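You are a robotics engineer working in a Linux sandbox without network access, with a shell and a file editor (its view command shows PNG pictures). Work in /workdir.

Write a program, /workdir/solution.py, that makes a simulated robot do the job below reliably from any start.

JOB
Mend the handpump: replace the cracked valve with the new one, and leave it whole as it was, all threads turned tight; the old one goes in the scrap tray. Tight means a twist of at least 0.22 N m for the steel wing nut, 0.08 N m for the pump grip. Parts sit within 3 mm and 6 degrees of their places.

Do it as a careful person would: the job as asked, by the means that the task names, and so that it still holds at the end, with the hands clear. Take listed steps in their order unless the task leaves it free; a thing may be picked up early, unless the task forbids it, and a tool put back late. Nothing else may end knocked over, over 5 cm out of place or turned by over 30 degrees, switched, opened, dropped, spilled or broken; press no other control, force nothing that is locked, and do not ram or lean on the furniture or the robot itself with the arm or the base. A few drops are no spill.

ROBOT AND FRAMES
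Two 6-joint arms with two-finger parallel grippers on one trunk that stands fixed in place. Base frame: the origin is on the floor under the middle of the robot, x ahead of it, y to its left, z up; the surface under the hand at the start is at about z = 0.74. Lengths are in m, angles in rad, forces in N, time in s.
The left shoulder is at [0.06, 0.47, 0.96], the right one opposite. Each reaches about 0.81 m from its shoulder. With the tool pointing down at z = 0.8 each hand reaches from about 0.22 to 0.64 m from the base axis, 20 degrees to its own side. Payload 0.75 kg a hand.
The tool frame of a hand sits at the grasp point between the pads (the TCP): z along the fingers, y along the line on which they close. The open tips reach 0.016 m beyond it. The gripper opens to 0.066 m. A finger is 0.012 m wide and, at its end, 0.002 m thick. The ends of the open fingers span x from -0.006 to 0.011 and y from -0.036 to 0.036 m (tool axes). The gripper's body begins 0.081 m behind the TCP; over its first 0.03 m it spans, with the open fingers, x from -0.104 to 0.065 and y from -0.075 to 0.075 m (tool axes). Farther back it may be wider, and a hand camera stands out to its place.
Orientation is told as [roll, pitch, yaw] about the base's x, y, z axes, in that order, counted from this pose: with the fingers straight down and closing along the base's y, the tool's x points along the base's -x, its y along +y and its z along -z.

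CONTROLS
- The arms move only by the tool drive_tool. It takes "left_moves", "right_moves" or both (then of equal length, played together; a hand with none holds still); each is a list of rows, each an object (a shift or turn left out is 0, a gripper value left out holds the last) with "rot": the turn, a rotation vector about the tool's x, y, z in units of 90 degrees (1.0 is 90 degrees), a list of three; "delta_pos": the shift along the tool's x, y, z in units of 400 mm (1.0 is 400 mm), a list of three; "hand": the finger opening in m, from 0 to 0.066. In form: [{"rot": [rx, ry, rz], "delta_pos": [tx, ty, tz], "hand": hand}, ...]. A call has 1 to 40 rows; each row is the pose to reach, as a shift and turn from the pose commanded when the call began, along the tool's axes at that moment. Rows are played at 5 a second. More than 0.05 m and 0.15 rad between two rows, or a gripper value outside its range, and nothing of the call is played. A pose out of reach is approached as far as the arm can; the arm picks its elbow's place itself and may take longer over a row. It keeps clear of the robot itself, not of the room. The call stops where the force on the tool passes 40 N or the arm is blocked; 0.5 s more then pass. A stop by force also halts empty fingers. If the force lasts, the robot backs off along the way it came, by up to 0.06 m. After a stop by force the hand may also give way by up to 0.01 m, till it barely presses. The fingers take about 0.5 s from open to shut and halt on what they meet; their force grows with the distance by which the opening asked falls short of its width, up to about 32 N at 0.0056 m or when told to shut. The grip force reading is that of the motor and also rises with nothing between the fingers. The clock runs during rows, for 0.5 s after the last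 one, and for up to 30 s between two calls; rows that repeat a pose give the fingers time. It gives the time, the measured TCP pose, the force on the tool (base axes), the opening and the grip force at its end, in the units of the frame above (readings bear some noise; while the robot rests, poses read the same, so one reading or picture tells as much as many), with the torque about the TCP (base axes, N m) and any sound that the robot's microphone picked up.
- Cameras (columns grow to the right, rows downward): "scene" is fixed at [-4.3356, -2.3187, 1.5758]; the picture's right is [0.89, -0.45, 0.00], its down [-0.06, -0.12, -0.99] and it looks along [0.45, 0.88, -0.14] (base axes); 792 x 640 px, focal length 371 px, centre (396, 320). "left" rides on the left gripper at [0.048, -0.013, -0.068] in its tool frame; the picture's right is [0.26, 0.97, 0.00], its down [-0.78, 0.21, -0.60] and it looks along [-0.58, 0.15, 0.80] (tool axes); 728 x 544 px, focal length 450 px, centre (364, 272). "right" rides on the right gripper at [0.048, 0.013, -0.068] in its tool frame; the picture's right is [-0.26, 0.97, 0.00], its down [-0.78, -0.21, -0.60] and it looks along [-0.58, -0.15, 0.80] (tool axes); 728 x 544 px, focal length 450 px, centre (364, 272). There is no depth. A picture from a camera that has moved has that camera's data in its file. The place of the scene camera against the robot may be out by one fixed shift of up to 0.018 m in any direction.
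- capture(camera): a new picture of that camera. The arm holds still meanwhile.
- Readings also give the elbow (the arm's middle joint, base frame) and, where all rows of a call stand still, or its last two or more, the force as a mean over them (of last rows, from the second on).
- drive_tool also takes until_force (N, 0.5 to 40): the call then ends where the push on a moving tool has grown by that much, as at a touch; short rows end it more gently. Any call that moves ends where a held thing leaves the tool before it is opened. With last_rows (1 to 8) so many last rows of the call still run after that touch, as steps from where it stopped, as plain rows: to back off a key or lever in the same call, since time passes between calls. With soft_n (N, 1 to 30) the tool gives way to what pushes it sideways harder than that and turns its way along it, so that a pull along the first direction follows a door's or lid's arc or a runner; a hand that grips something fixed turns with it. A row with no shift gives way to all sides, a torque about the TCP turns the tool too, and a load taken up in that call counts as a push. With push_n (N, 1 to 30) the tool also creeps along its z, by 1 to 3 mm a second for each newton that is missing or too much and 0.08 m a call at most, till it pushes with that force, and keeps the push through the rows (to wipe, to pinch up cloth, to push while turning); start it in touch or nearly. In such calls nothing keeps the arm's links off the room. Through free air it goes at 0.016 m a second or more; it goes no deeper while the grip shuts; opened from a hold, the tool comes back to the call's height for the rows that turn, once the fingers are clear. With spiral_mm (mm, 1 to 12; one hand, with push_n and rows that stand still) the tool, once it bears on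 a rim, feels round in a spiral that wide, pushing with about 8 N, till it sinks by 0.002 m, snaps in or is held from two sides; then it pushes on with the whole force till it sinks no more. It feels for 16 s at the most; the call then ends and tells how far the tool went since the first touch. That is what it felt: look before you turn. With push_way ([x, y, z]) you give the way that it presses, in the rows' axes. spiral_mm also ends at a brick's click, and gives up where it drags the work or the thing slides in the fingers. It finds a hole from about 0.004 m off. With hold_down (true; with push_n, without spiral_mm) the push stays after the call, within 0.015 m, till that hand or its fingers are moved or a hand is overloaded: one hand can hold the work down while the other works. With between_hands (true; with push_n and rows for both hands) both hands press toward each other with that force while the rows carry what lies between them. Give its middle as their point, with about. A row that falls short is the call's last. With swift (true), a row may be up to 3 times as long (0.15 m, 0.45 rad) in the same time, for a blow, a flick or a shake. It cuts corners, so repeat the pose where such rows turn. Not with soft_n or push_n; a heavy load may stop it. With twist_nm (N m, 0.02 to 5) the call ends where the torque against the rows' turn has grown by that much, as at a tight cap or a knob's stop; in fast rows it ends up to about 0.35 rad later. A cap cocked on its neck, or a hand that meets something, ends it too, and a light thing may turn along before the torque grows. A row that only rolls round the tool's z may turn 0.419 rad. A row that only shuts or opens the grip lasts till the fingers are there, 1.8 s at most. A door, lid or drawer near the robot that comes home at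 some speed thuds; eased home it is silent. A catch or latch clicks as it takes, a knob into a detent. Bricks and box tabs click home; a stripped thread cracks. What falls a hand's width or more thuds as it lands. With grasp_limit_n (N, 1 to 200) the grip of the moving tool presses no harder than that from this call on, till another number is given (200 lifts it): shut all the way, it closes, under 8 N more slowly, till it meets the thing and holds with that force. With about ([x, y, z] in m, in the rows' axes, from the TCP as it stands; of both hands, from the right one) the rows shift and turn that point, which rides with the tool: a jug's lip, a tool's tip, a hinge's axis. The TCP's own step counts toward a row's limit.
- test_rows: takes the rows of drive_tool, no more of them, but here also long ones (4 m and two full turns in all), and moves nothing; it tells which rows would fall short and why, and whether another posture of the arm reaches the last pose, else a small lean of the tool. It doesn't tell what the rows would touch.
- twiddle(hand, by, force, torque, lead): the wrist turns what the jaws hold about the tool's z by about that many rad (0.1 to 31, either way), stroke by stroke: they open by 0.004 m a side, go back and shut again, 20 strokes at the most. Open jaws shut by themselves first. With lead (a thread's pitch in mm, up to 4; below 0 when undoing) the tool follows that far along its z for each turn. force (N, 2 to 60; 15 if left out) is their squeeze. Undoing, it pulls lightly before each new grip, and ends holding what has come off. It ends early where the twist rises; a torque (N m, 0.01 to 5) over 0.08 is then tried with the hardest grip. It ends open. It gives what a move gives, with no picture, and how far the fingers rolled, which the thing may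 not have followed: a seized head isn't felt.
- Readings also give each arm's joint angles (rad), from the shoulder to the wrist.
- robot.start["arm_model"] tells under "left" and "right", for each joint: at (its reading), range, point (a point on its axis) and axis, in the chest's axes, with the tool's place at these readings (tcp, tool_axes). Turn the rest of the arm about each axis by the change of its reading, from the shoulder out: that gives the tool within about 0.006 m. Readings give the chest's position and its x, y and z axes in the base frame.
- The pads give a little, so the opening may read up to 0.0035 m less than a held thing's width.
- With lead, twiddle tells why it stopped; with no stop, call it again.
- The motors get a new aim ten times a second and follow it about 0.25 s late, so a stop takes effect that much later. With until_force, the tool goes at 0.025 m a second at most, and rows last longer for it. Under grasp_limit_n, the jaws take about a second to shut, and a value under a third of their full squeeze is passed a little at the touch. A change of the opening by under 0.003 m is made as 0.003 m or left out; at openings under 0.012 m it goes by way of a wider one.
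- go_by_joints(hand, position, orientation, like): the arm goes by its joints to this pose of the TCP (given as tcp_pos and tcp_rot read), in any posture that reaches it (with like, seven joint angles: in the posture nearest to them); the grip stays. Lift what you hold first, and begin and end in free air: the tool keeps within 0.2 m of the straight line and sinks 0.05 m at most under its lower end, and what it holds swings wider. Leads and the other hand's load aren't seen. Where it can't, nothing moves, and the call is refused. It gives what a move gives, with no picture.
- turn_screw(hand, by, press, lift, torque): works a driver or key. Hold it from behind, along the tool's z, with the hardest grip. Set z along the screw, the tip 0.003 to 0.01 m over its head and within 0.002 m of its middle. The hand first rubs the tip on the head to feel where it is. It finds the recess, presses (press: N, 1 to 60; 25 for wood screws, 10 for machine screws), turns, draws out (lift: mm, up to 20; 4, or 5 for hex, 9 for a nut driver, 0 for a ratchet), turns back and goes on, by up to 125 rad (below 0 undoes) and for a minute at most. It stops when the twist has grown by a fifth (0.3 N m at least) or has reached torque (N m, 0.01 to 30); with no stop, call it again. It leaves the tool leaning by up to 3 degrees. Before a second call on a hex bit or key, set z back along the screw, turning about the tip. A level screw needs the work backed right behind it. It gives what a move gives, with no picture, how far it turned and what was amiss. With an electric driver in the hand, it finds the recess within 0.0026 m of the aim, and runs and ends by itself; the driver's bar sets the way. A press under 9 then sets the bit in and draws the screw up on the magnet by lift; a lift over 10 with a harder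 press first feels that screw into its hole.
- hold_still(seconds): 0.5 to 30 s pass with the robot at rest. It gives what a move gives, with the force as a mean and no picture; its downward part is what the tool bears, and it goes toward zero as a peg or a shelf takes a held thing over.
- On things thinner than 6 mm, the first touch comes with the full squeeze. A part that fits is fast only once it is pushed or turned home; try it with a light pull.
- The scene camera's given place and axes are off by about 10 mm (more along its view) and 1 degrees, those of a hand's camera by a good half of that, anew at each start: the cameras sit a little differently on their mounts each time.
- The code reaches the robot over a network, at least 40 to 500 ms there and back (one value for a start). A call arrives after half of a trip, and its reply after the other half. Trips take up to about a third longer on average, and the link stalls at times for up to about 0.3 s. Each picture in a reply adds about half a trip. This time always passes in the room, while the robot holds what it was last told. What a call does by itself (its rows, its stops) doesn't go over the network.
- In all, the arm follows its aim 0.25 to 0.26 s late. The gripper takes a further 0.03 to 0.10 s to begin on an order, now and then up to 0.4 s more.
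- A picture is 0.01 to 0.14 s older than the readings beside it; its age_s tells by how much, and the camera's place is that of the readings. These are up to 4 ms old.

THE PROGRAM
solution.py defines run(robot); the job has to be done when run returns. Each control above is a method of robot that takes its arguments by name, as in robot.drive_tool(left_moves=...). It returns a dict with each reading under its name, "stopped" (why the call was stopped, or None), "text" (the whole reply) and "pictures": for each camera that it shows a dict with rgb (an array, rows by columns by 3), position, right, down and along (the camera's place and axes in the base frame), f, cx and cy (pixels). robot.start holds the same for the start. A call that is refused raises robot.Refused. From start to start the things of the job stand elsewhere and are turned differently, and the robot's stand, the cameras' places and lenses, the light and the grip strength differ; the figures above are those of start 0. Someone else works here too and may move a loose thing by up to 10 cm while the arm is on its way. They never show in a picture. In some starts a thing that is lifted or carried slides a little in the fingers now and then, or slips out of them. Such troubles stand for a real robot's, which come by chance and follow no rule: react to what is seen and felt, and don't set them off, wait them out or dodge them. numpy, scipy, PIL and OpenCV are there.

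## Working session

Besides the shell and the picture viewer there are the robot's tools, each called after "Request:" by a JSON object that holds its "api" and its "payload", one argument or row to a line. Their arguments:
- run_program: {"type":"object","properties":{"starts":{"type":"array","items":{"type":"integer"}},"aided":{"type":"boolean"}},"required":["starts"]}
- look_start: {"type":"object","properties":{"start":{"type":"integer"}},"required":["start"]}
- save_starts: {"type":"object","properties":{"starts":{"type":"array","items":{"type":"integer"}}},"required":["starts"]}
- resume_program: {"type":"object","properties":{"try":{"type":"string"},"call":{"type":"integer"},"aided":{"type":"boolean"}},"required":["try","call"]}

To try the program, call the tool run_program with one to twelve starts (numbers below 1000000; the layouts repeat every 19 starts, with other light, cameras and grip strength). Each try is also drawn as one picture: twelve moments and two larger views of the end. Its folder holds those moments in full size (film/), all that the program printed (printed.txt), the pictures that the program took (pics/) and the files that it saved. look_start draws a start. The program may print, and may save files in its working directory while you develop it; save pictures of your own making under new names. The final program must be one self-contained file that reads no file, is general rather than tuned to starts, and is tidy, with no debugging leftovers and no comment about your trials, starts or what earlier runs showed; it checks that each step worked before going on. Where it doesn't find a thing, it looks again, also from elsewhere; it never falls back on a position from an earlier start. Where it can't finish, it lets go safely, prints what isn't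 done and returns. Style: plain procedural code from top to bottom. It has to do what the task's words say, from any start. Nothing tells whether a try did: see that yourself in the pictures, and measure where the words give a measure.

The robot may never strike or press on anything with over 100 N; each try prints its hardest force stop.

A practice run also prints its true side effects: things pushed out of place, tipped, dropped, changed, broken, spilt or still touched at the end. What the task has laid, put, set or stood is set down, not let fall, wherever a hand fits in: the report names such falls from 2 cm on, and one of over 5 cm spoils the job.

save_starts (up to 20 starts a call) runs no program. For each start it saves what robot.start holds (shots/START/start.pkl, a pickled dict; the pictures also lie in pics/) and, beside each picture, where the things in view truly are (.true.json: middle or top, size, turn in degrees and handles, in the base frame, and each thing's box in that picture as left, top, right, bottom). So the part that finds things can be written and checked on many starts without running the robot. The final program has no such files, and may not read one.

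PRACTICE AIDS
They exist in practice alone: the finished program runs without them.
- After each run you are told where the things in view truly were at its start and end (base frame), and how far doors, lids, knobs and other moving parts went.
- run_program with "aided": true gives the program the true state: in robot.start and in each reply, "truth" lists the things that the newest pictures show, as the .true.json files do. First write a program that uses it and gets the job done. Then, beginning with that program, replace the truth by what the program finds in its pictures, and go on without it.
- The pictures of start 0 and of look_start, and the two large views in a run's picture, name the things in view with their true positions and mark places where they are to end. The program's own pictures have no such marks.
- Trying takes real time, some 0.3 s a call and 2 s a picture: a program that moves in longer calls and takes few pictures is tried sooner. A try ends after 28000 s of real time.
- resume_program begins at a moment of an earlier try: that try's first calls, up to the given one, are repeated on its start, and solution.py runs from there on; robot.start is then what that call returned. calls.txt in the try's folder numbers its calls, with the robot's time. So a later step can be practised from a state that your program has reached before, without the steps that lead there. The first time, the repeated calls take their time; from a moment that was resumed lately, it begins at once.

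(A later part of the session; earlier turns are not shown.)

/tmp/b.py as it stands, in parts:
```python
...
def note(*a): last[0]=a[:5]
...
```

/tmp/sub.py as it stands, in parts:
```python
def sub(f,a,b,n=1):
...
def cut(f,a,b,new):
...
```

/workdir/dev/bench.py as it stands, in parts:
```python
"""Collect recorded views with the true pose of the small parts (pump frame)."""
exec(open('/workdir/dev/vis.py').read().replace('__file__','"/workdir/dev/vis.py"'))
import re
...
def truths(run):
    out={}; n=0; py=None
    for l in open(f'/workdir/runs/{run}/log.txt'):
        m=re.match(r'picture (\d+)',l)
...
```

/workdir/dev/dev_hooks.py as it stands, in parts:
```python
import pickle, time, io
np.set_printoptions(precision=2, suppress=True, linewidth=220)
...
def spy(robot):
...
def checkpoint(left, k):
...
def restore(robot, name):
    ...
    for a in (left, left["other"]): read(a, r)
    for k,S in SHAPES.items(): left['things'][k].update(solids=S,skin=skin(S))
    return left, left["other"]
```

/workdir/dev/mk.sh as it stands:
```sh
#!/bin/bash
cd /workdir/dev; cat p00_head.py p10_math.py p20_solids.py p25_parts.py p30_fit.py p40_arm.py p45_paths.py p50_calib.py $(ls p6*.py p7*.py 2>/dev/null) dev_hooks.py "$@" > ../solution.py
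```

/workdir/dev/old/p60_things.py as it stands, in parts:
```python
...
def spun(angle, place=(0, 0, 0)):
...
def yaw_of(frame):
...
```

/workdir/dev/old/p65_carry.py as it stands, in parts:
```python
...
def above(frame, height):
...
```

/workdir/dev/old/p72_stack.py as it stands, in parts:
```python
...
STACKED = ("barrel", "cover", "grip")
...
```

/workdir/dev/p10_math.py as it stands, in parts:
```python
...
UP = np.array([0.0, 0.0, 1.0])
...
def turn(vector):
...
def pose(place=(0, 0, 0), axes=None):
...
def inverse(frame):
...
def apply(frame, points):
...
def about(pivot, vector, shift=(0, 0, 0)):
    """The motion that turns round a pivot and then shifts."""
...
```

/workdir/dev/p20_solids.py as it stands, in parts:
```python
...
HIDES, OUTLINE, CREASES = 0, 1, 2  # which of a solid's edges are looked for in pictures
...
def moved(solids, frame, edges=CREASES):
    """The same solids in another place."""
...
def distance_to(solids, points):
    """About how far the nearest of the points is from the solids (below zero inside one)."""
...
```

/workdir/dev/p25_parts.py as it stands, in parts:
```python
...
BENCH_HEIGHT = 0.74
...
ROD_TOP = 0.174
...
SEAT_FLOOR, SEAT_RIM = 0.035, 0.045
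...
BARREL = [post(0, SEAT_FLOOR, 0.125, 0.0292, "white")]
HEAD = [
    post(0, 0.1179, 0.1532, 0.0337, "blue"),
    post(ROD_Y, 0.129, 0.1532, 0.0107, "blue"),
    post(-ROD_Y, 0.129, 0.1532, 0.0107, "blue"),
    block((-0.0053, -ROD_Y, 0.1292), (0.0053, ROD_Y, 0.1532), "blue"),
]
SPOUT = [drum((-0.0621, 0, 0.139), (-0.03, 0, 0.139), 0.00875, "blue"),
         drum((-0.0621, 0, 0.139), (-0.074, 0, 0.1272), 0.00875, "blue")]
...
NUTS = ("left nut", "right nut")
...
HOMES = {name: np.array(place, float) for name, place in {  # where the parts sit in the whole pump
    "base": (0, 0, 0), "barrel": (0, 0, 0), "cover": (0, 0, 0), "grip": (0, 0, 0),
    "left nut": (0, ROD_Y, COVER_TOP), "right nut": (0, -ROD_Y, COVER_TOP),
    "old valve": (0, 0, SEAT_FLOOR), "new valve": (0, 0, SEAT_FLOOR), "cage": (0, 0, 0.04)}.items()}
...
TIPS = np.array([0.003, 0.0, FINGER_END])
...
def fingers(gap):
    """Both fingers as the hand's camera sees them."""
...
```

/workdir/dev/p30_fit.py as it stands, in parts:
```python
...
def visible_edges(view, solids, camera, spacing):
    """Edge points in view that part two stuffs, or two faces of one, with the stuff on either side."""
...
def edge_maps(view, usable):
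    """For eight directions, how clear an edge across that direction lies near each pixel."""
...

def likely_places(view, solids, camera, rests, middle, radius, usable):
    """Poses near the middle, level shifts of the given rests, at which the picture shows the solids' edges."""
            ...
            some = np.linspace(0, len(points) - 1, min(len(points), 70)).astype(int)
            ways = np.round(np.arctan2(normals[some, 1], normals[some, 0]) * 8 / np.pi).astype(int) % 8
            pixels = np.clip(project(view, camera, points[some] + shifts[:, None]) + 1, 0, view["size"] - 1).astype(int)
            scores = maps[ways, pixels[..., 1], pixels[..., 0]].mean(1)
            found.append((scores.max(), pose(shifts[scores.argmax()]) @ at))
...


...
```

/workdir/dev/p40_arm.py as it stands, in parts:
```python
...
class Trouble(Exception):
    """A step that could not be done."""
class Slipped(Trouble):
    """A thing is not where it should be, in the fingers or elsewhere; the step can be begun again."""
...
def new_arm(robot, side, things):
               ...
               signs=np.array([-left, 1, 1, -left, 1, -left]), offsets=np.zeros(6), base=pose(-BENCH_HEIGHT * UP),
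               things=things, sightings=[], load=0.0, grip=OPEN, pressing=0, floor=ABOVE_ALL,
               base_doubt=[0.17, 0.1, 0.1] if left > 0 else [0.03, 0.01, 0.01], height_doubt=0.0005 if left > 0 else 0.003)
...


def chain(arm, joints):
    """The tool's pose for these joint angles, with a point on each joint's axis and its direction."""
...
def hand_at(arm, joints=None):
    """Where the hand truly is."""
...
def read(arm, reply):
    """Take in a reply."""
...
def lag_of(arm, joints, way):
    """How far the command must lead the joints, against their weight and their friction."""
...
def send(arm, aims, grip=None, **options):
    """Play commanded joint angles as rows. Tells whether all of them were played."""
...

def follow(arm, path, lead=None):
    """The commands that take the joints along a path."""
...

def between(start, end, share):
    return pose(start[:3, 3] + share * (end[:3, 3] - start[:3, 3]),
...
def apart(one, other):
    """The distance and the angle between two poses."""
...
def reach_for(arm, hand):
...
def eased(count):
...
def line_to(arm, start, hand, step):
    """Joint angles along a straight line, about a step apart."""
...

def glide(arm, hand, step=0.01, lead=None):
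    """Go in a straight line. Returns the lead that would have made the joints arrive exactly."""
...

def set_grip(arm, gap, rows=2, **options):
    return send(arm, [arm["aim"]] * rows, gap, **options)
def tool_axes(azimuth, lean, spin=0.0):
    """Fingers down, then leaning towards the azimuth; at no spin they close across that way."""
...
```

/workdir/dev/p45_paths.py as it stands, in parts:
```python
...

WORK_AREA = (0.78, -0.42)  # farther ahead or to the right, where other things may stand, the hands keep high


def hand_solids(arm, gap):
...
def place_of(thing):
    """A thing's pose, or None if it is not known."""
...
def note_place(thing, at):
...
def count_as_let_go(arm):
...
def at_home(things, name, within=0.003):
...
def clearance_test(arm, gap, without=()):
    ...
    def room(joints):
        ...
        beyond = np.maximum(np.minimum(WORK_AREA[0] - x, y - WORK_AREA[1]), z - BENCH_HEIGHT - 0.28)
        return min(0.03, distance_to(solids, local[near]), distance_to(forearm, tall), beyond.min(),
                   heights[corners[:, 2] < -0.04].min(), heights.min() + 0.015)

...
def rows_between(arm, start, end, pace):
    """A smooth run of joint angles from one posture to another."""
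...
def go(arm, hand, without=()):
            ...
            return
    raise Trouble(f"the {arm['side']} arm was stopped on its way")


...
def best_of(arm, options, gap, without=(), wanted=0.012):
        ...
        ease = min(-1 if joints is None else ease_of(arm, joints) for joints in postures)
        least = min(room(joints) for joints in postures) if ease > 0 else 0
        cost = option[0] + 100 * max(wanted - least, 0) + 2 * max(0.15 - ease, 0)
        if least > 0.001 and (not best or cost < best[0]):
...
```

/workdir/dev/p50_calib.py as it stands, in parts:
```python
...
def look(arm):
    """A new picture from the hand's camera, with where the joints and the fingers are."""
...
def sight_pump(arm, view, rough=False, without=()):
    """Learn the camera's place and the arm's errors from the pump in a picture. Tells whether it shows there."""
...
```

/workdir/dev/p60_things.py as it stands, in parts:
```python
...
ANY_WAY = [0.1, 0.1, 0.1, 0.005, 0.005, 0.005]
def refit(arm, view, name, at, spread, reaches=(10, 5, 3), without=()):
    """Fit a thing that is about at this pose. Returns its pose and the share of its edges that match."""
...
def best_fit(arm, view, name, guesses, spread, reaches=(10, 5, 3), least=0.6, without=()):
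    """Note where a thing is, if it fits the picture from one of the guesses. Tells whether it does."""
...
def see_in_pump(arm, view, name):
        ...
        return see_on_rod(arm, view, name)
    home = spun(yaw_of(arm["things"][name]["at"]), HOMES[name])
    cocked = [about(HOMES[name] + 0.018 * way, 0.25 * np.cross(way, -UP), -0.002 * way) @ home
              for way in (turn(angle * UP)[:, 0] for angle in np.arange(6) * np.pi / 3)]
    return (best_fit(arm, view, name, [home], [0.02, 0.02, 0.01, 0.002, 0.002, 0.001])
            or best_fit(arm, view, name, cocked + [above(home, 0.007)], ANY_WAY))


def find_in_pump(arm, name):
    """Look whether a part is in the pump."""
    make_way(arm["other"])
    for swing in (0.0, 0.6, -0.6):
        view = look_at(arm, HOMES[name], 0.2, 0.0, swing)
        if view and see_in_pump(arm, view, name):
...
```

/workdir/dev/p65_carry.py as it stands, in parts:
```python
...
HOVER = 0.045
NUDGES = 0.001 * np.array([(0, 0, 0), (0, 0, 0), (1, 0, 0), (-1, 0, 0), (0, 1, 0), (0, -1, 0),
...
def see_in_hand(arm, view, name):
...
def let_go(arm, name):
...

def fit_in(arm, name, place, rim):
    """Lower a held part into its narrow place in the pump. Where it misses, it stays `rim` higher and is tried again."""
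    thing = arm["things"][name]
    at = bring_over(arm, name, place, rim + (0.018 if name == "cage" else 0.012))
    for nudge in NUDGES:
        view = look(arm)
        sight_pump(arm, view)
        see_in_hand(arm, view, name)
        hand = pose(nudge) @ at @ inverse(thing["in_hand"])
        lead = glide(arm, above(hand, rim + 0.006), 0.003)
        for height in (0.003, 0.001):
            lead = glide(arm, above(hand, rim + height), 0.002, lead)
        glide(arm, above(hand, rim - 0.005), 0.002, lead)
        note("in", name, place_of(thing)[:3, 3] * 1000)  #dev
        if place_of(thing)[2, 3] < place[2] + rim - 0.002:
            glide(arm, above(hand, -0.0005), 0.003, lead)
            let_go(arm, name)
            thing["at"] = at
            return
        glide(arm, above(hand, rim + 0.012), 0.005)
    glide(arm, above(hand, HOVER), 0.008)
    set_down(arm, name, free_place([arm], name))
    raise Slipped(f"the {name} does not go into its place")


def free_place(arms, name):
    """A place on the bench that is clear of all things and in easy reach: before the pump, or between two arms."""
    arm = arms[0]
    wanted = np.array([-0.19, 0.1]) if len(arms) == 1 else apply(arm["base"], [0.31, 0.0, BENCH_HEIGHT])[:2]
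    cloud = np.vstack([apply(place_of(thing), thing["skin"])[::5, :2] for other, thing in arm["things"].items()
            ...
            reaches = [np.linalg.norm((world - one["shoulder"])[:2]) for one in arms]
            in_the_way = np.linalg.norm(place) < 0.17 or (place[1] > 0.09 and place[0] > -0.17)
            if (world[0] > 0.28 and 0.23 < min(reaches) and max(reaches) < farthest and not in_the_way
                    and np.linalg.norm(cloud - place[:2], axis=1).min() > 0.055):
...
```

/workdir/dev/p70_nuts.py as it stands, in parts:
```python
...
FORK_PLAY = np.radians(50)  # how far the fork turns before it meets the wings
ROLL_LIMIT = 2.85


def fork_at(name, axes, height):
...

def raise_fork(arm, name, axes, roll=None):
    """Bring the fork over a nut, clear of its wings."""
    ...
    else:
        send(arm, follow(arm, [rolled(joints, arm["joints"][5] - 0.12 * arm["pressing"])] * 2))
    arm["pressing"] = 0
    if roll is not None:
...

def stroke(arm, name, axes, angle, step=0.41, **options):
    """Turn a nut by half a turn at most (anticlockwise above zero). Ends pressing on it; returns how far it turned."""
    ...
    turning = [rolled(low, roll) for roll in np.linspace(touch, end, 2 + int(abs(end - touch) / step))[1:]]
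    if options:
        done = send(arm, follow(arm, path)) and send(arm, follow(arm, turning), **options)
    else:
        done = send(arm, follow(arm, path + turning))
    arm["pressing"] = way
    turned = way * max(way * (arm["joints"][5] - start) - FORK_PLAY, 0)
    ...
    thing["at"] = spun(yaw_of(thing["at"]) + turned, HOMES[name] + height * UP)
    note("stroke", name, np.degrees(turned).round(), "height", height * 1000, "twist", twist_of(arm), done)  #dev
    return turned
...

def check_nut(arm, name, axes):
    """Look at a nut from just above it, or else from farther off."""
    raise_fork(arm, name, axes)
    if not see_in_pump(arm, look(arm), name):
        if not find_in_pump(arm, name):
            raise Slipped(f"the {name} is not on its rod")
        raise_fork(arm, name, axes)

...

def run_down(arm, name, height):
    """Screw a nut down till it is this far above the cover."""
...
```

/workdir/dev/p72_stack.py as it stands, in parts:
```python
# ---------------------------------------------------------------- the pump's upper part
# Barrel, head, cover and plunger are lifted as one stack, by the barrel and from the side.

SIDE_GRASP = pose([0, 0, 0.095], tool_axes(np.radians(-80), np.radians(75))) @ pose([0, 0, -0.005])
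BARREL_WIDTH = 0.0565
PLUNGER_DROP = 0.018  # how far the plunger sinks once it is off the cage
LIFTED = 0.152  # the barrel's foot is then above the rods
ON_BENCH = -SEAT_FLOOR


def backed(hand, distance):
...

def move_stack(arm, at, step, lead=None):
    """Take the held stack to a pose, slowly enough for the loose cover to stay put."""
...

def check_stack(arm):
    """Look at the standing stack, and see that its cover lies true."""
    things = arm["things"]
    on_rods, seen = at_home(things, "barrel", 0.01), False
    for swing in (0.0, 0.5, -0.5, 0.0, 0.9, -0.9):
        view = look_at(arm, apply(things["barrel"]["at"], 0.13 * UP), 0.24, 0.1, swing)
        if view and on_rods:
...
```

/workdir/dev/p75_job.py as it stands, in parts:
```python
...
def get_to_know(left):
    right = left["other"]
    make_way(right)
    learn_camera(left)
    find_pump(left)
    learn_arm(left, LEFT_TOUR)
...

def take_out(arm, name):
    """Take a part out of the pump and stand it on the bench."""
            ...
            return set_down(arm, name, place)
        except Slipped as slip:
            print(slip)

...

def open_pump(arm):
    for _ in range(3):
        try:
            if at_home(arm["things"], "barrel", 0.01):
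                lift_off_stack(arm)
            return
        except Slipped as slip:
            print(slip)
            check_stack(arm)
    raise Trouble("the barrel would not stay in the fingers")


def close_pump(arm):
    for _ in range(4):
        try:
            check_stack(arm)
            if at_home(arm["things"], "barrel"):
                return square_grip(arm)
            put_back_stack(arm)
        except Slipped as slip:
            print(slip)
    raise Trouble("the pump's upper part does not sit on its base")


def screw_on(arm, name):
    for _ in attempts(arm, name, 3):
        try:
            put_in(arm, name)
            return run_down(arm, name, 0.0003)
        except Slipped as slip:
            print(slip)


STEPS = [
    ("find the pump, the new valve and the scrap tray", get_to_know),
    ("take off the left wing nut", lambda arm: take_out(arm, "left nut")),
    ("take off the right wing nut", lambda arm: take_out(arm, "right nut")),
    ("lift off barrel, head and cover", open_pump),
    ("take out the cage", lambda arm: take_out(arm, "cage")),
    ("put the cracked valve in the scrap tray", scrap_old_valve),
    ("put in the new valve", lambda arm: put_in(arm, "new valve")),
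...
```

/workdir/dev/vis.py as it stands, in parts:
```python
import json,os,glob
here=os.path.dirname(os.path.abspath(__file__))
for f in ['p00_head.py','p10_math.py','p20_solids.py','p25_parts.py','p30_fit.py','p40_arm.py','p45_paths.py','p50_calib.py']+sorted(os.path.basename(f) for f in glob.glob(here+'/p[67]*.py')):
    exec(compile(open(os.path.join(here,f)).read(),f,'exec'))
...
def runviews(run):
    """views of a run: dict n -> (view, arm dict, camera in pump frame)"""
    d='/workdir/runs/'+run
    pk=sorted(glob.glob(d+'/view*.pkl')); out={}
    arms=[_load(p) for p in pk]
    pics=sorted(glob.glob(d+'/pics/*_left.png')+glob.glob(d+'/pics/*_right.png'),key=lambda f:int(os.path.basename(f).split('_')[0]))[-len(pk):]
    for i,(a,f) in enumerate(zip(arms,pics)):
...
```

```bash
cd /workdir/dev; cat sub.py; cp -r . old/ctx3 2>/dev/null; python - <<'EOF'
from sub import *
# ---- arm
cut('p40_arm.py','def follow(arm','def between(','''def follow(arm, path, lead=None, start=None):
    """The commands that take the joints along a path. No joint is turned back for a trifle."""
    aims, last = [], arm["joints"] if start is None else start
    for joints in path:
        change = joints - last
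        moving = (change * arm["way"] > 0) | (np.abs(change) > 0.0012)
        arm["way"], last = np.where(moving, np.sign(change), arm["way"]), np.where(moving, joints, last)
        aims.append(last + lag_of(arm, last, arm["way"]) + (0 if lead is None else lead))
    return aims


''')
cut('p40_arm.py','def glide(arm','def set_grip(','''def glide(arm, hand, step=0.01, lead=None, start=None):
    """Go in a straight line. Returns the lead that would have made the joints arrive exactly."""
    path = line_to(arm, hand_at(arm) if start is None else start, hand, step)
    if not send(arm, follow(arm, path, lead, None if start is None else reach_for(arm, start))):
        raise Trouble(f"the {arm['side']} hand was stopped on its way")
    return np.clip(path[-1] - arm["joints"] + (0 if lead is None else lead), -0.02, 0.02)


def home_in(arm, hand, rise):
    """Come down exactly on a pose, each joint from one side only. Returns the lead with which to go on down."""
    goal, lead = reach_for(arm, hand), np.zeros(6)
    back = reach_for(arm, above(hand, rise)) - goal
    start = goal + np.where(back > 0, 1, -1) * np.maximum(np.abs(back), 0.007)
    for _ in range(5):
        aims = follow(arm, rows_between(arm, arm["joints"], start, 0.15) + [start], lead)
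        arm["way"] = np.sign(goal - start)
        if not send(arm, aims + follow(arm, [start + share * (goal - start) for share in eased(5)], lead, start)):
            raise Trouble(f"the {arm['side']} hand was stopped on its way")
        miss = apply(hand_at(arm), TIPS) - apply(hand, TIPS)
        note("home in", miss * 1000, np.degrees(lead))  #dev
        if np.hypot(*miss[:2]) < 0.0005 and abs(miss[2]) < 0.001:
            break
        lead = np.clip(lead + goal - arm["joints"], -0.02, 0.02)
    return lead


''')
sub('p40_arm.py','things=things, sightings=[],','things=things, sightings=[], barred=[],')
# ---- paths
sub('p45_paths.py','''WORK_AREA = (0.78, -0.42)  # farther ahead or to the right, where other things may stand, the hands keep high
''','''WORK_AREA = (0.78, -0.42)  # farther ahead or to the right, where other things may stand, the hands keep high
PLATFORM = (0.182, 0.855)  # how far the robot's own body reaches ahead and up
''')
sub('p45_paths.py','''        return min(0.03, distance_to(solids, local[near]), distance_to(forearm, tall), beyond.min(),
''','''        body = (np.vstack([apply(tool, corners), apply(chain(arm, joints)[0], corners)])[:, ::2] - PLATFORM).max(1)
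        return min(0.03, distance_to(solids, local[near]), distance_to(forearm, tall), beyond.min(), body.min(),
''')
sub('p45_paths.py','''            return
    raise Trouble(f"the {arm['side']} arm was stopped on its way")''','''            return
    arm["barred"].append(hand)
    raise Trouble(f"the {arm['side']} arm was stopped on its way")''')
sub('p45_paths.py','''        least = min(room(joints) for joints in postures) if ease > 0 else 0
''','''        barred = any((np.array(apart(hand, other)) < (0.02, 0.2)).all() for hand in option[1] for other in arm["barred"])
        least = min(room(joints) for joints in postures) if ease > 0 and not barred else 0
''')
# ---- things
cut('p60_things.py','    home = spun(yaw_of(arm["things"][name]["at"]), HOMES[name])','def find_in_pump','''    home = spun(yaw_of(arm["things"][name]["at"]), HOMES[name])
    cocked = [about(HOMES[name] + 0.018 * way, 0.25 * np.cross(way, -UP), -0.002 * way) @ home
              for way in (turn(angle * UP)[:, 0] for angle in np.arange(6) * np.pi / 3)]
    at, share = refit(arm, view, name, home, [0.02, 0.02, 0.01, 0.002, 0.002, 0.001])
    if share < 0.65 and best_fit(arm, view, name, cocked + [above(home, 0.007)], ANY_WAY, least=max(share + 0.2, 0.62)):
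        return True
    if share > 0.45:
        arm["things"][name]["at"] = at
    return share > 0.45


''')
# ---- carry
cut('p65_carry.py','def fit_in(','def free_place(','''def fit_in(arm, name, place, rim):
    """Lower a held part into its narrow place in the pump. Where it misses, it stays `rim` higher and is tried again."""
    thing = arm["things"][name]
    at = bring_over(arm, name, place, rim + (0.018 if name == "cage" else 0.013))
    for nudge in NUDGES:
        view = look(arm)
        sight_pump(arm, view)
        see_in_hand(arm, view, name)
        hand = pose(nudge) @ at @ inverse(thing["in_hand"])
        lead = home_in(arm, above(hand, rim + 0.003), 0.008)
        glide(arm, above(hand, rim - 0.0055), 0.002, lead, above(hand, rim + 0.003))
        if name in NUTS:
            see_in_hand(arm, look(arm), name)
        miss = place_of(thing)[:3, 3] - place
        note("in", name, miss * 1000)  #dev
        if miss[2] < rim - 0.0025 and np.hypot(*miss[:2]) < (0.0018 if name in NUTS else 0.003):
            if rim > 0.006:
                glide(arm, above(hand, -0.0005), 0.003, lead, above(hand, rim - 0.0055))
            let_go(arm, name)
            thing["at"] = at
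            return
        glide(arm, above(hand, rim + 0.013), 0.005)
    glide(arm, above(hand, HOVER), 0.008)
    set_down(arm, name, free_place([arm], name))
    raise Slipped(f"the {name} does not go into its place")


''')
sub('p65_carry.py','np.array([-0.19, 0.1]) if len(arms) == 1 else apply(arm["base"], [0.31, 0.0, BENCH_HEIGHT])[:2]','np.array([-0.165, 0.07]) if len(arms) == 1 else apply(arm["base"], [0.32, 0.0, BENCH_HEIGHT])[:2]')
sub('p65_carry.py','np.linalg.norm(place) < 0.17 or (place[1] > 0.09 and place[0] > -0.17)','np.linalg.norm(place) < 0.165 or (place[1] > 0.09 and place[0] > -0.16)')
sub('p65_carry.py','world[0] > 0.28','world[0] > 0.3')
# ---- nuts
cut('p70_nuts.py','    else:\n        send(arm, follow(arm, [rolled(joints, arm["joints"][5] - 0.12','def stroke(','''    else:
        joints = rolled(joints, arm["joints"][5] - 0.12 * arm["pressing"])
        if not any(send(arm, follow(arm, [joints] * 2)) for _ in range(3)):
            raise Trouble(f"the hand does not come clear of the {name}")
    arm["pressing"] = 0


''')
sub('p70_nuts.py','def raise_fork(arm, name, axes, roll=None):','def raise_fork(arm, name, axes):')
cut('p70_nuts.py','    if options:\n        done','    arm["pressing"] = way','''    if not send(arm, follow(arm, path if options else path + turning)):
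        check_nut(arm, name, axes)
        return 0.0
    if options:
        send(arm, follow(arm, turning), **options)
''')
sub('p70_nuts.py','"twist", twist_of(arm), done)','"twist", twist_of(arm))')
sub('p70_nuts.py','''    check_nut(arm, name, axes)
    for _ in range(4):
        spin_nut(arm, name, axes, 2 * np.pi * max(FREE_HEIGHT - risen(arm, name), 0) / PITCH + np.pi)
        check_nut(arm, name, axes)
        if risen(arm, name) > FREE_HEIGHT - 0.0008:
''','''    check_nut(arm, name, axes)
    seated = min(risen(arm, name), 0.0)
    for _ in range(4):
        spin_nut(arm, name, axes, 2 * np.pi * max(FREE_HEIGHT - risen(arm, name), 0) / PITCH + np.pi)
        check_nut(arm, name, axes)
        if risen(arm, name) > seated + FREE_HEIGHT - 0.0008:
''')
s=open('p70_nuts.py').read().rstrip('\n')+'''


def press_on(arm, name, wanted):
    """Turn on in small steps till the twist is as wanted, and well above that at which the nut still gives way.

    Returns the twist that is then wanted, and whether it was reached before the wrist ran out of room.
    """
    start, twist = arm["joints"][5], twist_of(arm)
    while twist < wanted and arm["aim"][5] > -ROLL_LIMIT - 0.1:
        step, before = np.clip((wanted - twist) / 12 + 0.008, 0.015, 0.05), twist
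        if not send(arm, [rolled(arm["aim"], arm["aim"][5] - step)] * 2):
            break
        twist = twist_of(arm)
        if step > 0.025 and twist - before < 2.5 * step:
            wanted = np.clip(twist + 0.5, wanted, MOST_TWIST)
        note("TWIST", name, np.degrees(arm["joints"][5]).round(1), round(twist, 2), round(wanted, 2))  #dev
    arm["things"][name]["at"] = arm["things"][name]["at"] @ spun(arm["joints"][5] - start)
    return wanted, twist >= wanted


def tighten(arm, name):
    """Turn a nut till it is felt to be tight and seen to sit on the cover."""
    axes, wanted = fork_axes(arm, name), FIRM_TWIST
    for _ in range(14):
        check_nut(arm, name, axes)
        if stroke(arm, name, axes, -1.7, 0.06, twist_nm=0.12) > -1.5 and arm["pressing"]:
            wanted, tight = press_on(arm, name, wanted)
            if tight:
                check_nut(arm, name, axes)
                if risen(arm, name) < 0.0012:
                    return
    raise Trouble(f"the {name} does not come tight")


'''
open('p70_nuts.py','w').write(s)
sub('p70_nuts.py','ROLL_LIMIT = 2.85\n','ROLL_LIMIT = 2.85\nFIRM_TWIST, MOST_TWIST = 0.65, 1.6  # the reading also holds the wrist\'s friction and the nut\'s on the cover\n')
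# ---- stack
sub('p72_stack.py','SIDE_GRASP = pose([0, 0, 0.095], tool_axes(np.radians(-80), np.radians(75))) @ pose([0, 0, -0.005])','SIDE_GRASP = pose([0, 0, 0.081], tool_axes(np.radians(-80), np.radians(74))) @ pose([0, 0, -0.01])')
sub('p72_stack.py','''# Barrel, head, cover and plunger are lifted as one stack, by the barrel and from the side.
''','''# Barrel, head, cover and plunger are lifted as one stack, by the barrel and from the side. The barrel is
# held low, so that the loose head stays clear of the fingers even if it slides in them.
''')
sub('p72_stack.py',"LIFTED = 0.152  # the barrel's foot is then above the rods","LIFTED = 0.168  # the barrel's foot is then well above the rods")
EOF
grep -n "def lower_stack" -A40 p72_stack.py | head -5
```

```text
def sub(f,a,b,n=1):
    s=open('/workdir/dev/'+f).read(); assert s.count(a)>=1,(f,a); assert n==0 or s.count(a)==1,('many',f,a); open('/workdir/dev/'+f,'w').write(s.replace(a,b))
def cut(f,a,b,new):
    s=open('/workdir/dev/'+f).read(); i=s.index(a); j=s.index(b,i) if b else len(s); open('/workdir/dev/'+f,'w').write(s[:i]+new+s[j:])
190:def lower_stack(arm, goal, heights):
191-    """Let the stack down by way of these heights. Tells whether it got to the last one."""
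192-    lead = None
193-    for height in heights[:-1]:
194-        lead = move_stack(arm, above(goal, height), 0.002, lead)
```

```bash
cd /workdir; cat > /tmp/a.py <<'EOF'
exec(open('/workdir/dev/vis.py').read().replace('__file__','"/workdir/dev/vis.py"'))
def slid(arm,view,at):
    maps=edge_maps(view,1.0); out=[]
    hiding=moved(fingers(view['gap']),view['camera']@inverse(arm['mount']),HIDES)
    for s in np.arange(-.004,.04,.001):
        here=above(at,-s)
        _,px,n,_,_=visible_edges(view,moved(HEAD+SPOUT,here)+moved(BARREL,here,HIDES)+hiding,view['camera'],4.)
        ways=np.round(np.arctan2(n[:,1],n[:,0])*8/np.pi).astype(int)%8
        px=(px+1).astype(int)
        out.append(maps[ways,px[:,1],px[:,0]].mean() if len(px)>20 else 0)
    return np.array(out)
ims=[]
for run,ns in (('029_start2',(1,2,3)),('030_start3',(2,3,4,5))):
    d='/workdir/runs/'+run
    fs=sorted(glob.glob(d+'/pics/*_left.png'))
    fs=[f for f in fs if 1]
    for n in ns:
        a=_load(d+f'/view{n:03d}.pkl'); f=fs[-1-2*(ns[-1]-n)]
        v,_=loadpic(f); v.update(gap=a['gap'],camera=hand_at(a)@a['mount'])
        at=place_of(a['things']['barrel']); o=slid(a,v,at)
        print(run,n,os.path.basename(f),o.argmax()-4,(o*100).round().astype(int)[:30])
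        ims.append(overlay(v,moved(BARREL+HEAD+SPOUT,above(at,-(o.argmax()-4)/1000))+moved(fingers(v['gap']),hand_at(a),HIDES),v['camera']))
v,_=loadpic('/workdir/runs/028_start3/pics/273_left.png'); ims.append(v['raw'][...,::-1])
v,_=loadpic('/workdir/runs/028_start3/pics/267_left.png'); ims.append(v['raw'][...,::-1])
sheet(ims,3,scale=.8)
EOF
python /tmp/a.py
```

```text
029_start2 1 161_left.png 0 [62 63 67 75 78 75 70 59 53 54 52 49 46 42 40 41 47 47 47 47 43 44 40 41 47 43 42 35 33 33]
029_start2 2 164_left.png 0 [65 68 64 68 73 71 64 60 53 50 42 44 42 45 39 40 39 34 39 44 44 51 54 55 54 48 48 45 37 35]
029_start2 3 167_left.png 0 [67 67 64 65 73 72 66 61 53 49 40 43 39 36 29 37 41 39 46 42 47 50 52 51 51 51 49 48 41 36]
030_start3 2 268_left.png 0 [55 54 64 70 78 74 64 52 47 43 45 39 36 38 42 42 42 46 43 51 50 48 45 38 37 43 45 44 41 41]
030_start3 3 271_left.png 3 [57 55 55 52 59 58 66 72 69 59 50 46 44 45 43 45 48 39 45 50 50 51 53 52 47 47 44 51 50 45]
030_start3 4 274_left.png 3 [56 59 59 56 59 63 68 74 64 56 47 38 38 38 36 42 41 47 47 45 44 49 47 53 52 54 49 53 52 49]
030_start3 5 279_left.png 3 [57 59 55 54 55 59 65 70 67 60 52 53 43 39 39 39 33 41 38 44 48 50 50 47 53 51 49 49 47 47]
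```

View /workdir/v/t.png

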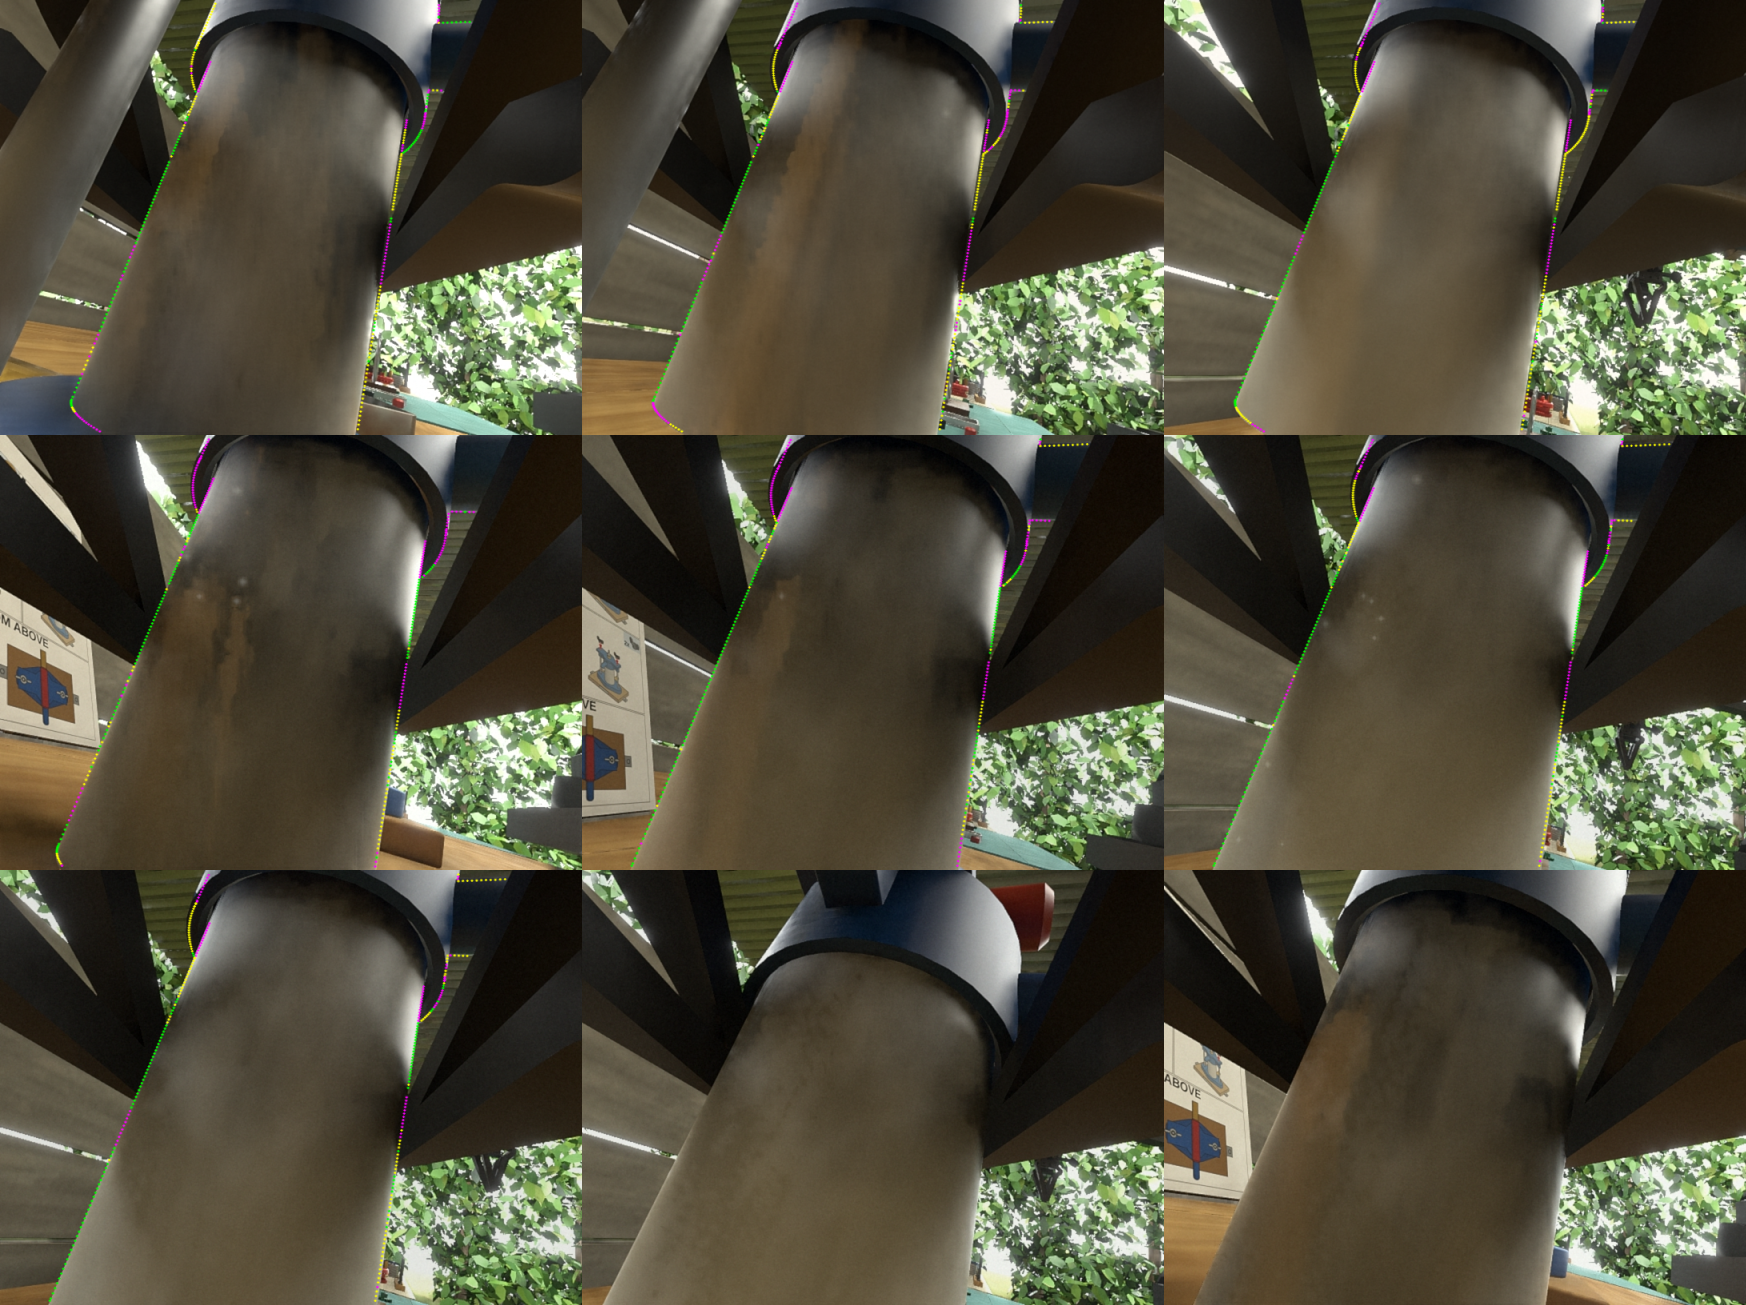

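```bash
cd /workdir/dev; python - <<'EOF'
from sub import *
cut('p72_stack.py','def move_stack(','def check_stack(','''def move_stack(arm, at, step):
    """Take the held stack to a pose, slowly enough for the loose cover to stay put."""
    glide(arm, at @ inverse(arm["things"]["barrel"]["in_hand"]), step)


def see_stack_in_hand(arm):
    """Note how far the barrel has slid down in the fingers. Tells whether the head is still well clear of them."""
    things, view = arm["things"], look(arm)
    maps, at, scores = edge_maps(view, 1.0), place_of(things["barrel"]), []
    solids = [dict(HEAD[0], edges=CREASES)] + SPOUT + moved(BARREL, np.eye(4), HIDES)
    hiding = moved(fingers(view["gap"]), hand_at(arm), HIDES)
    slides = np.arange(-0.004, 0.04, 0.001)
    for slide in slides:
        _, pixels, normals, _, _ = visible_edges(view, moved(solids, above(at, -slide)) + hiding, view["camera"], 4.0)
        columns, rows = (pixels + 1).astype(int).T
        scores.append(maps[way_of(normals), rows, columns].sum() / max(len(rows), 40))
    note("slide", slides[np.argmax(scores)].round(3), round(max(scores), 2), np.sort(scores)[-8].round(2))  #dev
    for name in STACKED:
        note_place(things[name], above(place_of(things[name]), -slides[np.argmax(scores)]))
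    slid = (inverse(things["barrel"]["in_hand"]) - SIDE_GRASP)[2, 3]
    return slid < 0.016 and max(scores) > 0.35 and abs(arm["gap"] - arm["width"]) < 0.0012


def release_stack(arm, at):
    """Let the stack down the last bit to where it is to stand, and draw the hand back."""
    things = arm["things"]
    move_stack(arm, above(at, 0.004), 0.004)
    arm["load"] = 0.0
    glide(arm, above(hand_at(arm), at[2, 3] - place_of(things["barrel"])[2, 3]), 0.002)
    count_as_let_go(arm)
    motion = at @ inverse(things["barrel"]["at"])
    for name in STACKED:
        things[name]["at"] = motion @ things[name]["at"]
    sink_plunger(things)
    leave_stack(arm)


def sink_plunger(things):
    """Note that the plunger rests on the cage in the pump, and hangs from the cover anywhere else."""
    barrel, grip = place_of(things["barrel"]), place_of(things["grip"])
    drop = 0.0 if at_home(things, "barrel", 0.01) else PLUNGER_DROP
    note_place(things["grip"], above(grip, barrel[2, 3] - drop - grip[2, 3]))


def raise_stack(arm):
    """Lift the stack from where it stands to above the rods. If it slides too far, it is stood there again."""
    things = arm["things"]
    start = things["barrel"]["at"]
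    grasp_stack(arm)
    for height, step in ((start[2, 3] + 0.035, 0.004), (LIFTED, 0.007)):
        move_stack(arm, above(start, height - start[2, 3]), step)
        sink_plunger(things)
        if not see_stack_in_hand(arm):
            stand_stack(arm, start)
            raise Slipped("the barrel has slid in the fingers")


def stand_stack(arm, at):
    """Let the held stack down on the pump or on the bench, from straight above."""
    if at[2, 3] > ON_BENCH / 2 and place_of(arm["things"]["barrel"])[2, 3] > ROD_TOP - LUGS_FOOT:
        thread_stack(arm)
    elif at[2, 3] < ON_BENCH / 2:
        move_stack(arm, above(at, 0.025), 0.008)
        see_stack_in_hand(arm)
    release_stack(arm, at)


def carry_stack(arm, at):
    """Move the standing stack to a pose on the pump or on the bench."""
    raise_stack(arm)
    move_stack(arm, above(at, LIFTED - at[2, 3]), 0.005)
    see_stack_in_hand(arm)
    stand_stack(arm, at)


''')
cut('p72_stack.py','def lower_stack(',None,'''def thread_stack(arm):
    """Let the held stack down till the rods have gone through head and cover."""
    barrel, swings = arm["things"]["barrel"], [-0.55, 0.55]
    clear = ROD_TOP - LUGS_FOOT + 0.005
    for x, y, yaw in [(0, 0, 0), (0, 0, 0), (1, 0, 0), (-1, 0, 0), (0, 1, 0), (0, -1, 0), (0, 0, 1), (0, 0, -1)] * 2:
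        move_stack(arm, pose((clear + 0.018) * UP), 0.007)
        watch_stack(arm, swings)
        swings.reverse()
        hand = spun(0.025 * yaw, [0.0015 * x, 0.0015 * y, 0]) @ inverse(barrel["in_hand"])
        lead = home_in(arm, above(hand, clear), 0.008)
        for start, end in ((clear, clear - 0.013), (clear - 0.013, clear - 0.029)):
            glide(arm, above(hand, end), 0.002, lead, above(hand, start))
            note_stack(arm["things"])  #dev
            if place_of(barrel)[2, 3] > end + 0.003:
                break
        else:
            return
    raise Trouble("the pump's upper part does not go down the rods")


''')
sub('p72_stack.py','ON_BENCH = -SEAT_FLOOR\n','ON_BENCH = -SEAT_FLOOR\nLUGS_FOOT = 0.129\n')
sub('p30_fit.py','''            ways = np.round(np.arctan2(normals[some, 1], normals[some, 0]) * 8 / np.pi).astype(int) % 8
''','')
sub('p30_fit.py','maps[ways, pixels[..., 1], pixels[..., 0]]','maps[way_of(normals[some]), pixels[..., 1], pixels[..., 0]]')
sub('p30_fit.py','def likely_places(','''def way_of(normals):
    return np.round(np.arctan2(normals[:, 1], normals[:, 0]) * 8 / np.pi).astype(int) % 8


def likely_places(''')
EOF
cat > /tmp/a.py <<'EOF'
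exec(open('/workdir/dev/vis.py').read().replace('__file__','"/workdir/dev/vis.py"'))
import re
for run,src,n in (('031_start2','029_start2',1),('032_start3','030_start3',2)):
    fs=sorted(glob.glob(f'/workdir/runs/{run}/pics/*_left.png'))[-48:]
    tr=[float(m) for m in re.findall(r'slide (\S+)',open(f'/workdir/runs/{run}/log.txt').read())]
    out=[]
    for f,t in list(zip(fs,tr))[1::2]+([('/workdir/runs/028_start3/pics/273_left.png',99)] if n==2 else []):
        a=_load(f'/workdir/runs/{src}/view{n:03d}.pkl')
        v,_=loadpic(f); v.update(gap=a['gap'],camera=hand_at(a)@a['mount'])
        look=lambda arm:v
        def note(*x): out.append((t,int(x[1]*1000),round(float(x[2]),2),round(float(x[3]),2)))
        ok=see_stack_in_hand(a)
    print(out)
EOF
time python /tmp/a.py
```

```text
[(1.4, 3, 0.63, 0.47), (-0.5, 3, 0.57, 0.43), (1.1, 3, 0.68, 0.48), (-2.7, 1, 0.51, 0.41), (-0.2, 2, 0.57, 0.44), (-0.9, 2, 0.52, 0.41), (-0.3, 3, 0.58, 0.43), (-0.4, 3, 0.54, 0.43), (1.2, 4, 0.6, 0.47), (-0.5, 3, 0.55, 0.44), (-1.8, 2, 0.5, 0.39), (0.0, 3, 0.56, 0.44), (-0.7, 2, 0.64, 0.44), (0.2, 4, 0.51, 0.41), (-2.6, 5, 0.46, 0.39), (-1.9, 1, 0.55, 0.41), (-0.2, 3, 0.58, 0.44), (-0.7, 3, 0.55, 0.42), (-0.7, 2, 0.57, 0.44), (-1.0, 2, 0.55, 0.42), (-0.9, 2, 0.54, 0.39), (-0.4, 2, 0.56, 0.44), (-0.9, 3, 0.51, 0.41), (-0.9, 3, 0.53, 0.4)]
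[(-0.8, 1, 0.79, 0.49), (-1.8, -1, 0.72, 0.48), (5.7, 5, 0.71, 0.53), (-1.5, 0, 0.76, 0.49), (-1.7, -1, 0.75, 0.49), (-0.4, 1, 0.74, 0.49), (-0.7, 0, 0.7, 0.49), (-0.9, -1, 0.75, 0.51), (-1.6, 1, 0.59, 0.48), (-1.6, -2, 0.65, 0.46), (-0.8, -2, 0.6, 0.47), (2.0, 1, 0.67, 0.49), (-1.4, -2, 0.67, 0.49), (-0.4, 1, 0.57, 0.47), (-0.7, 2, 0.5, 0.37), (-1.4, 0, 0.57, 0.46), (-0.7, 0, 0.54, 0.38), (-2.1, 0, 0.54, 0.36), (-2.5, 0, 0.52, 0.36), (-2.1, 0, 0.54, 0.35), (-0.9, 0, 0.51, 0.4), (-1.0, 0, 0.56, 0.35), (-1.8, -1, 0.45, 0.32), (-2.1, 0, 0.53, 0.36), (99, 25, 0.42, 0.29)]
real	0m23.560s
user	0m22.691s
sys	0m0.976s
```

```bash
cd /workdir/dev; python - <<'EOF'
from sub import *
sub('p72_stack.py','return slid < 0.016 and max(scores) > 0.35 and abs','return slid < 0.016 and abs')
cut('p75_job.py','def open_pump(',None,'''def open_pump(arm):
    for _ in range(5):
        try:
            check_stack(arm)
            if not at_home(arm["things"], "barrel", 0.01):
                return
            carry_stack(arm, stack_park(arm))
        except Slipped as slip:
            print(slip)
    raise Trouble("the barrel would not stay in the fingers")


def close_pump(arm):
    for _ in range(5):
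        try:
            check_stack(arm)
            if at_home(arm["things"], "barrel"):
                return square_grip(arm)
            carry_stack(arm, np.eye(4))
        except Slipped as slip:
            print(slip)
    raise Trouble("the pump's upper part does not sit on its base")


def screw_on(arm, name):
    for _ in attempts(arm, name, 3):
        try:
            put_in(arm, name)
            return run_down(arm, name)
        except Slipped as slip:
            print(slip)


def tighten_nuts(arm):
    """Tighten both nuts, and then feel whether the first one is still tight."""
    for name in ("right nut", "left nut", "right nut"):
        tighten(arm, name)


STEPS = [
    ("find the pump, the new valve and the scrap tray", get_to_know),
    ("take off the left wing nut", lambda arm: take_out(arm, "left nut")),
    ("take off the right wing nut", lambda arm: take_out(arm, "right nut")),
    ("lift off barrel, head and cover", open_pump),
    ("take out the cage", lambda arm: take_out(arm, "cage")),
    ("put the cracked valve in the scrap tray", scrap_old_valve),
    ("put in the new valve", lambda arm: put_in(arm, "new valve")),
    ("put back the cage", lambda arm: put_in(arm, "cage")),
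    ("put back barrel, head and cover", close_pump),
    ("screw on the left wing nut", lambda arm: screw_on(arm, "left nut")),
    ("screw on the right wing nut", lambda arm: screw_on(arm, "right nut")),
    ("tighten the wing nuts", tighten_nuts),
]


def set_up(robot):
    things = {name: new_thing(solids, pose(HOMES[name]) if name not in ("new valve", "tray") else None)
              for name, solids in SHAPES.items()}
    left, right = new_arm(robot, "left", things), new_arm(robot, "right", things)
    left["other"], right["other"] = right, left
    return left


def put_down_load(arm):
    """Stand whatever the hand holds on the bench."""
    things = arm["things"]
    if things["barrel"]["holder"] is arm:
        park, at = stack_park(arm), place_of(things["barrel"])
        move_stack(arm, above(at, LIFTED - at[2, 3]), 0.007)
        move_stack(arm, above(park, LIFTED - ON_BENCH), 0.005)
        stand_stack(arm, park)
    for name in GRIPS:
        if things[name]["holder"] is arm:
            set_down(arm, name, free_place([arm], name))


def run(robot):
    spy(robot)  #dev
    left, done = set_up(robot), 0
    left, done = resumed(robot, left)  #dev
    try:
        for title, step in STEPS[done:]:
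            note("#####", title)  #dev
            step(left)
            done += 1
            checkpoint(left, done)  #dev
    except (Trouble, robot.Refused) as trouble:
        note(traceback.format_exc())  #dev
        print("Cannot go on:", trouble)
    for arm in (left, left["other"]):
        for action in (put_down_load, make_way):
            try:
                action(arm)
            except (Trouble, robot.Refused) as trouble:
                print(f"While clearing the {arm['side']} hand:", trouble)
    for title, _ in STEPS[done:]:
        print("Not done:", title)
    if done == len(STEPS):
        print("The pump is mended.")
''')
sub('p75_job.py','''    make_way(right)
    check_stack(left)
''','''    make_way(right)
''')
sub('p75_job.py','STEPS[done:]:\n            note','STEPS[done:]:  #dev\n        #final for _, step in STEPS:\n            note') if 0 else None
s=open('p75_job.py').read()
a=s.index('def take_out'); b=s.index('def open_pump')
s=s[:a]+s[a:b].replace('except Slipped as slip:\n            print(slip)','except Trouble as trouble:\n            print(trouble)')+s[b:]
open('p75_job.py','w').write(s)
cut('p70_nuts.py','def run_down(','def press_on(','''def run_down(arm, name):
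    """Screw a nut down in quick strokes, but not quite to its seat."""
    axes = fork_axes(arm, name)
    check_nut(arm, name, axes)
    for _ in range(5):
        angle = 2 * np.pi * (risen(arm, name) - arm["things"][name]["seat"] - 0.0008) / PITCH
        if angle < 0.8:
            return
        spin_nut(arm, name, axes, -angle if angle < 3 * np.pi else np.pi * -np.floor(angle / np.pi - 1.5))
        check_nut(arm, name, axes)
    raise Slipped(f"the {name} does not run down its thread")


''')
sub('p70_nuts.py','    seated = min(risen(arm, name), 0.0)\n','    seat = arm["things"][name].setdefault("seat", np.clip(risen(arm, name), -0.001, 0.0005))  # as the camera sees it\n')
sub('p70_nuts.py','> seated + FREE_HEIGHT - 0.0008','> seat + FREE_HEIGHT - 0.0008')
sub('p70_nuts.py','if risen(arm, name) < 0.0012:','if risen(arm, name) < arm["things"][name]["seat"] + 0.0012:')
sub('p70_nuts.py','for _ in range(14):','for _ in range(16):')
sub('p72_stack.py','''    on_rods, seen = at_home(things, "barrel", 0.01), False
''','''    on_rods, seen = at_home(things, "barrel", 0.01), False
    make_way(arm["other"])
''')
s=open('dev_hooks.py').read()
s=s.replace('import pickle, time, io','import pickle, time, io, traceback')
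s+='''
RESUME = {}
def resumed(robot, left):
    if robot.start["time_s"] < 5: return left, 0
    import glob
    for f in glob.glob(RESUME_FROM + "/state*.pkl"):
        L = _load(f, robot)
        if np.abs(np.delete(robot.start["left_joint angles"], 2) - L["joints"]).max() < 0.004 and L["step"] >= RESUME.get("min", 0):
            return restore(robot, f)[0], L["step"]
    raise RuntimeError("no state")
RESUME_FROM = "/workdir/runs/0[3-9][0-9]_start*"
'''
s=s.replace("    for k,S in SHAPES.items(): left","    for a in (left,left['other']): a.setdefault('barred',[])\n    for k,S in SHAPES.items(): left")
open('dev_hooks.py','w').write(s)
sub('p75_job.py','''    left, done = set_up(robot), 0
    left, done = resumed(robot, left)  #dev
''','''    left, done = resumed(robot) or (set_up(robot), 0)  #dev
    #final left, done = set_up(robot), 0
''')
sub('p75_job.py','''        for title, step in STEPS[done:]:
            note("#####", title)  #dev
''','''        for title, step in STEPS[done:]:  #dev
        #final for _, step in STEPS:
            note("#####", title)  #dev
''')
sub('dev_hooks.py','def resumed(robot, left):\n    if robot.start["time_s"] < 5: return left, 0','def resumed(robot):\n    if robot.start["time_s"] < 5: return None')
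EOF
cat mk.sh; echo "" > x0.py; cat > fin.py <<'EOF'
"""Build the tidy single file."""
import re,glob,os,sys
here=os.path.dirname(os.path.abspath(__file__))
src=[open(f).read().strip('\n') for f in sorted(glob.glob(here+'/p[0-9][0-9]_*.py'))]
L=[re.sub(r'#final ','',l) for l in '\n\n\n'.join(src).split('\n') if not l.rstrip().endswith('#dev')]
s=re.sub(r'\n{4,}','\n\n\n','\n'.join(L)).strip('\n')+'\n'
open(sys.argv[1] if len(sys.argv)>1 else here+'/../solution.py','w').write(s)
EOF
./mk.sh x0.py; python lint.py | grep -v unused; python fin.py /tmp/final.py; grep -n "note(\|note_stack\|trace(\|keep(" /tmp/final.py; wc /tmp/final.py; sed -n '/^def run(/,$p' /tmp/final.py
```

```text
#!/bin/bash
cd /workdir/dev; cat p00_head.py p10_math.py p20_solids.py p25_parts.py p30_fit.py p40_arm.py p45_paths.py p50_calib.py $(ls p6*.py p7*.py 2>/dev/null) dev_hooks.py "$@" > ../solution.py
  2098  12623 100004 /tmp/final.py
def run(robot):
    left, done = set_up(robot), 0
    try:
        for _, step in STEPS:
            step(left)
            done += 1
    except (Trouble, robot.Refused) as trouble:
        print("Cannot go on:", trouble)
    for arm in (left, left["other"]):
        for action in (put_down_load, make_way):
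            try:
                action(arm)
            except (Trouble, robot.Refused) as trouble:
                print(f"While clearing the {arm['side']} hand:", trouble)
    for title, _ in STEPS[done:]:
        print("Not done:", title)
    if done == len(STEPS):
        print("The pump is mended.")
```

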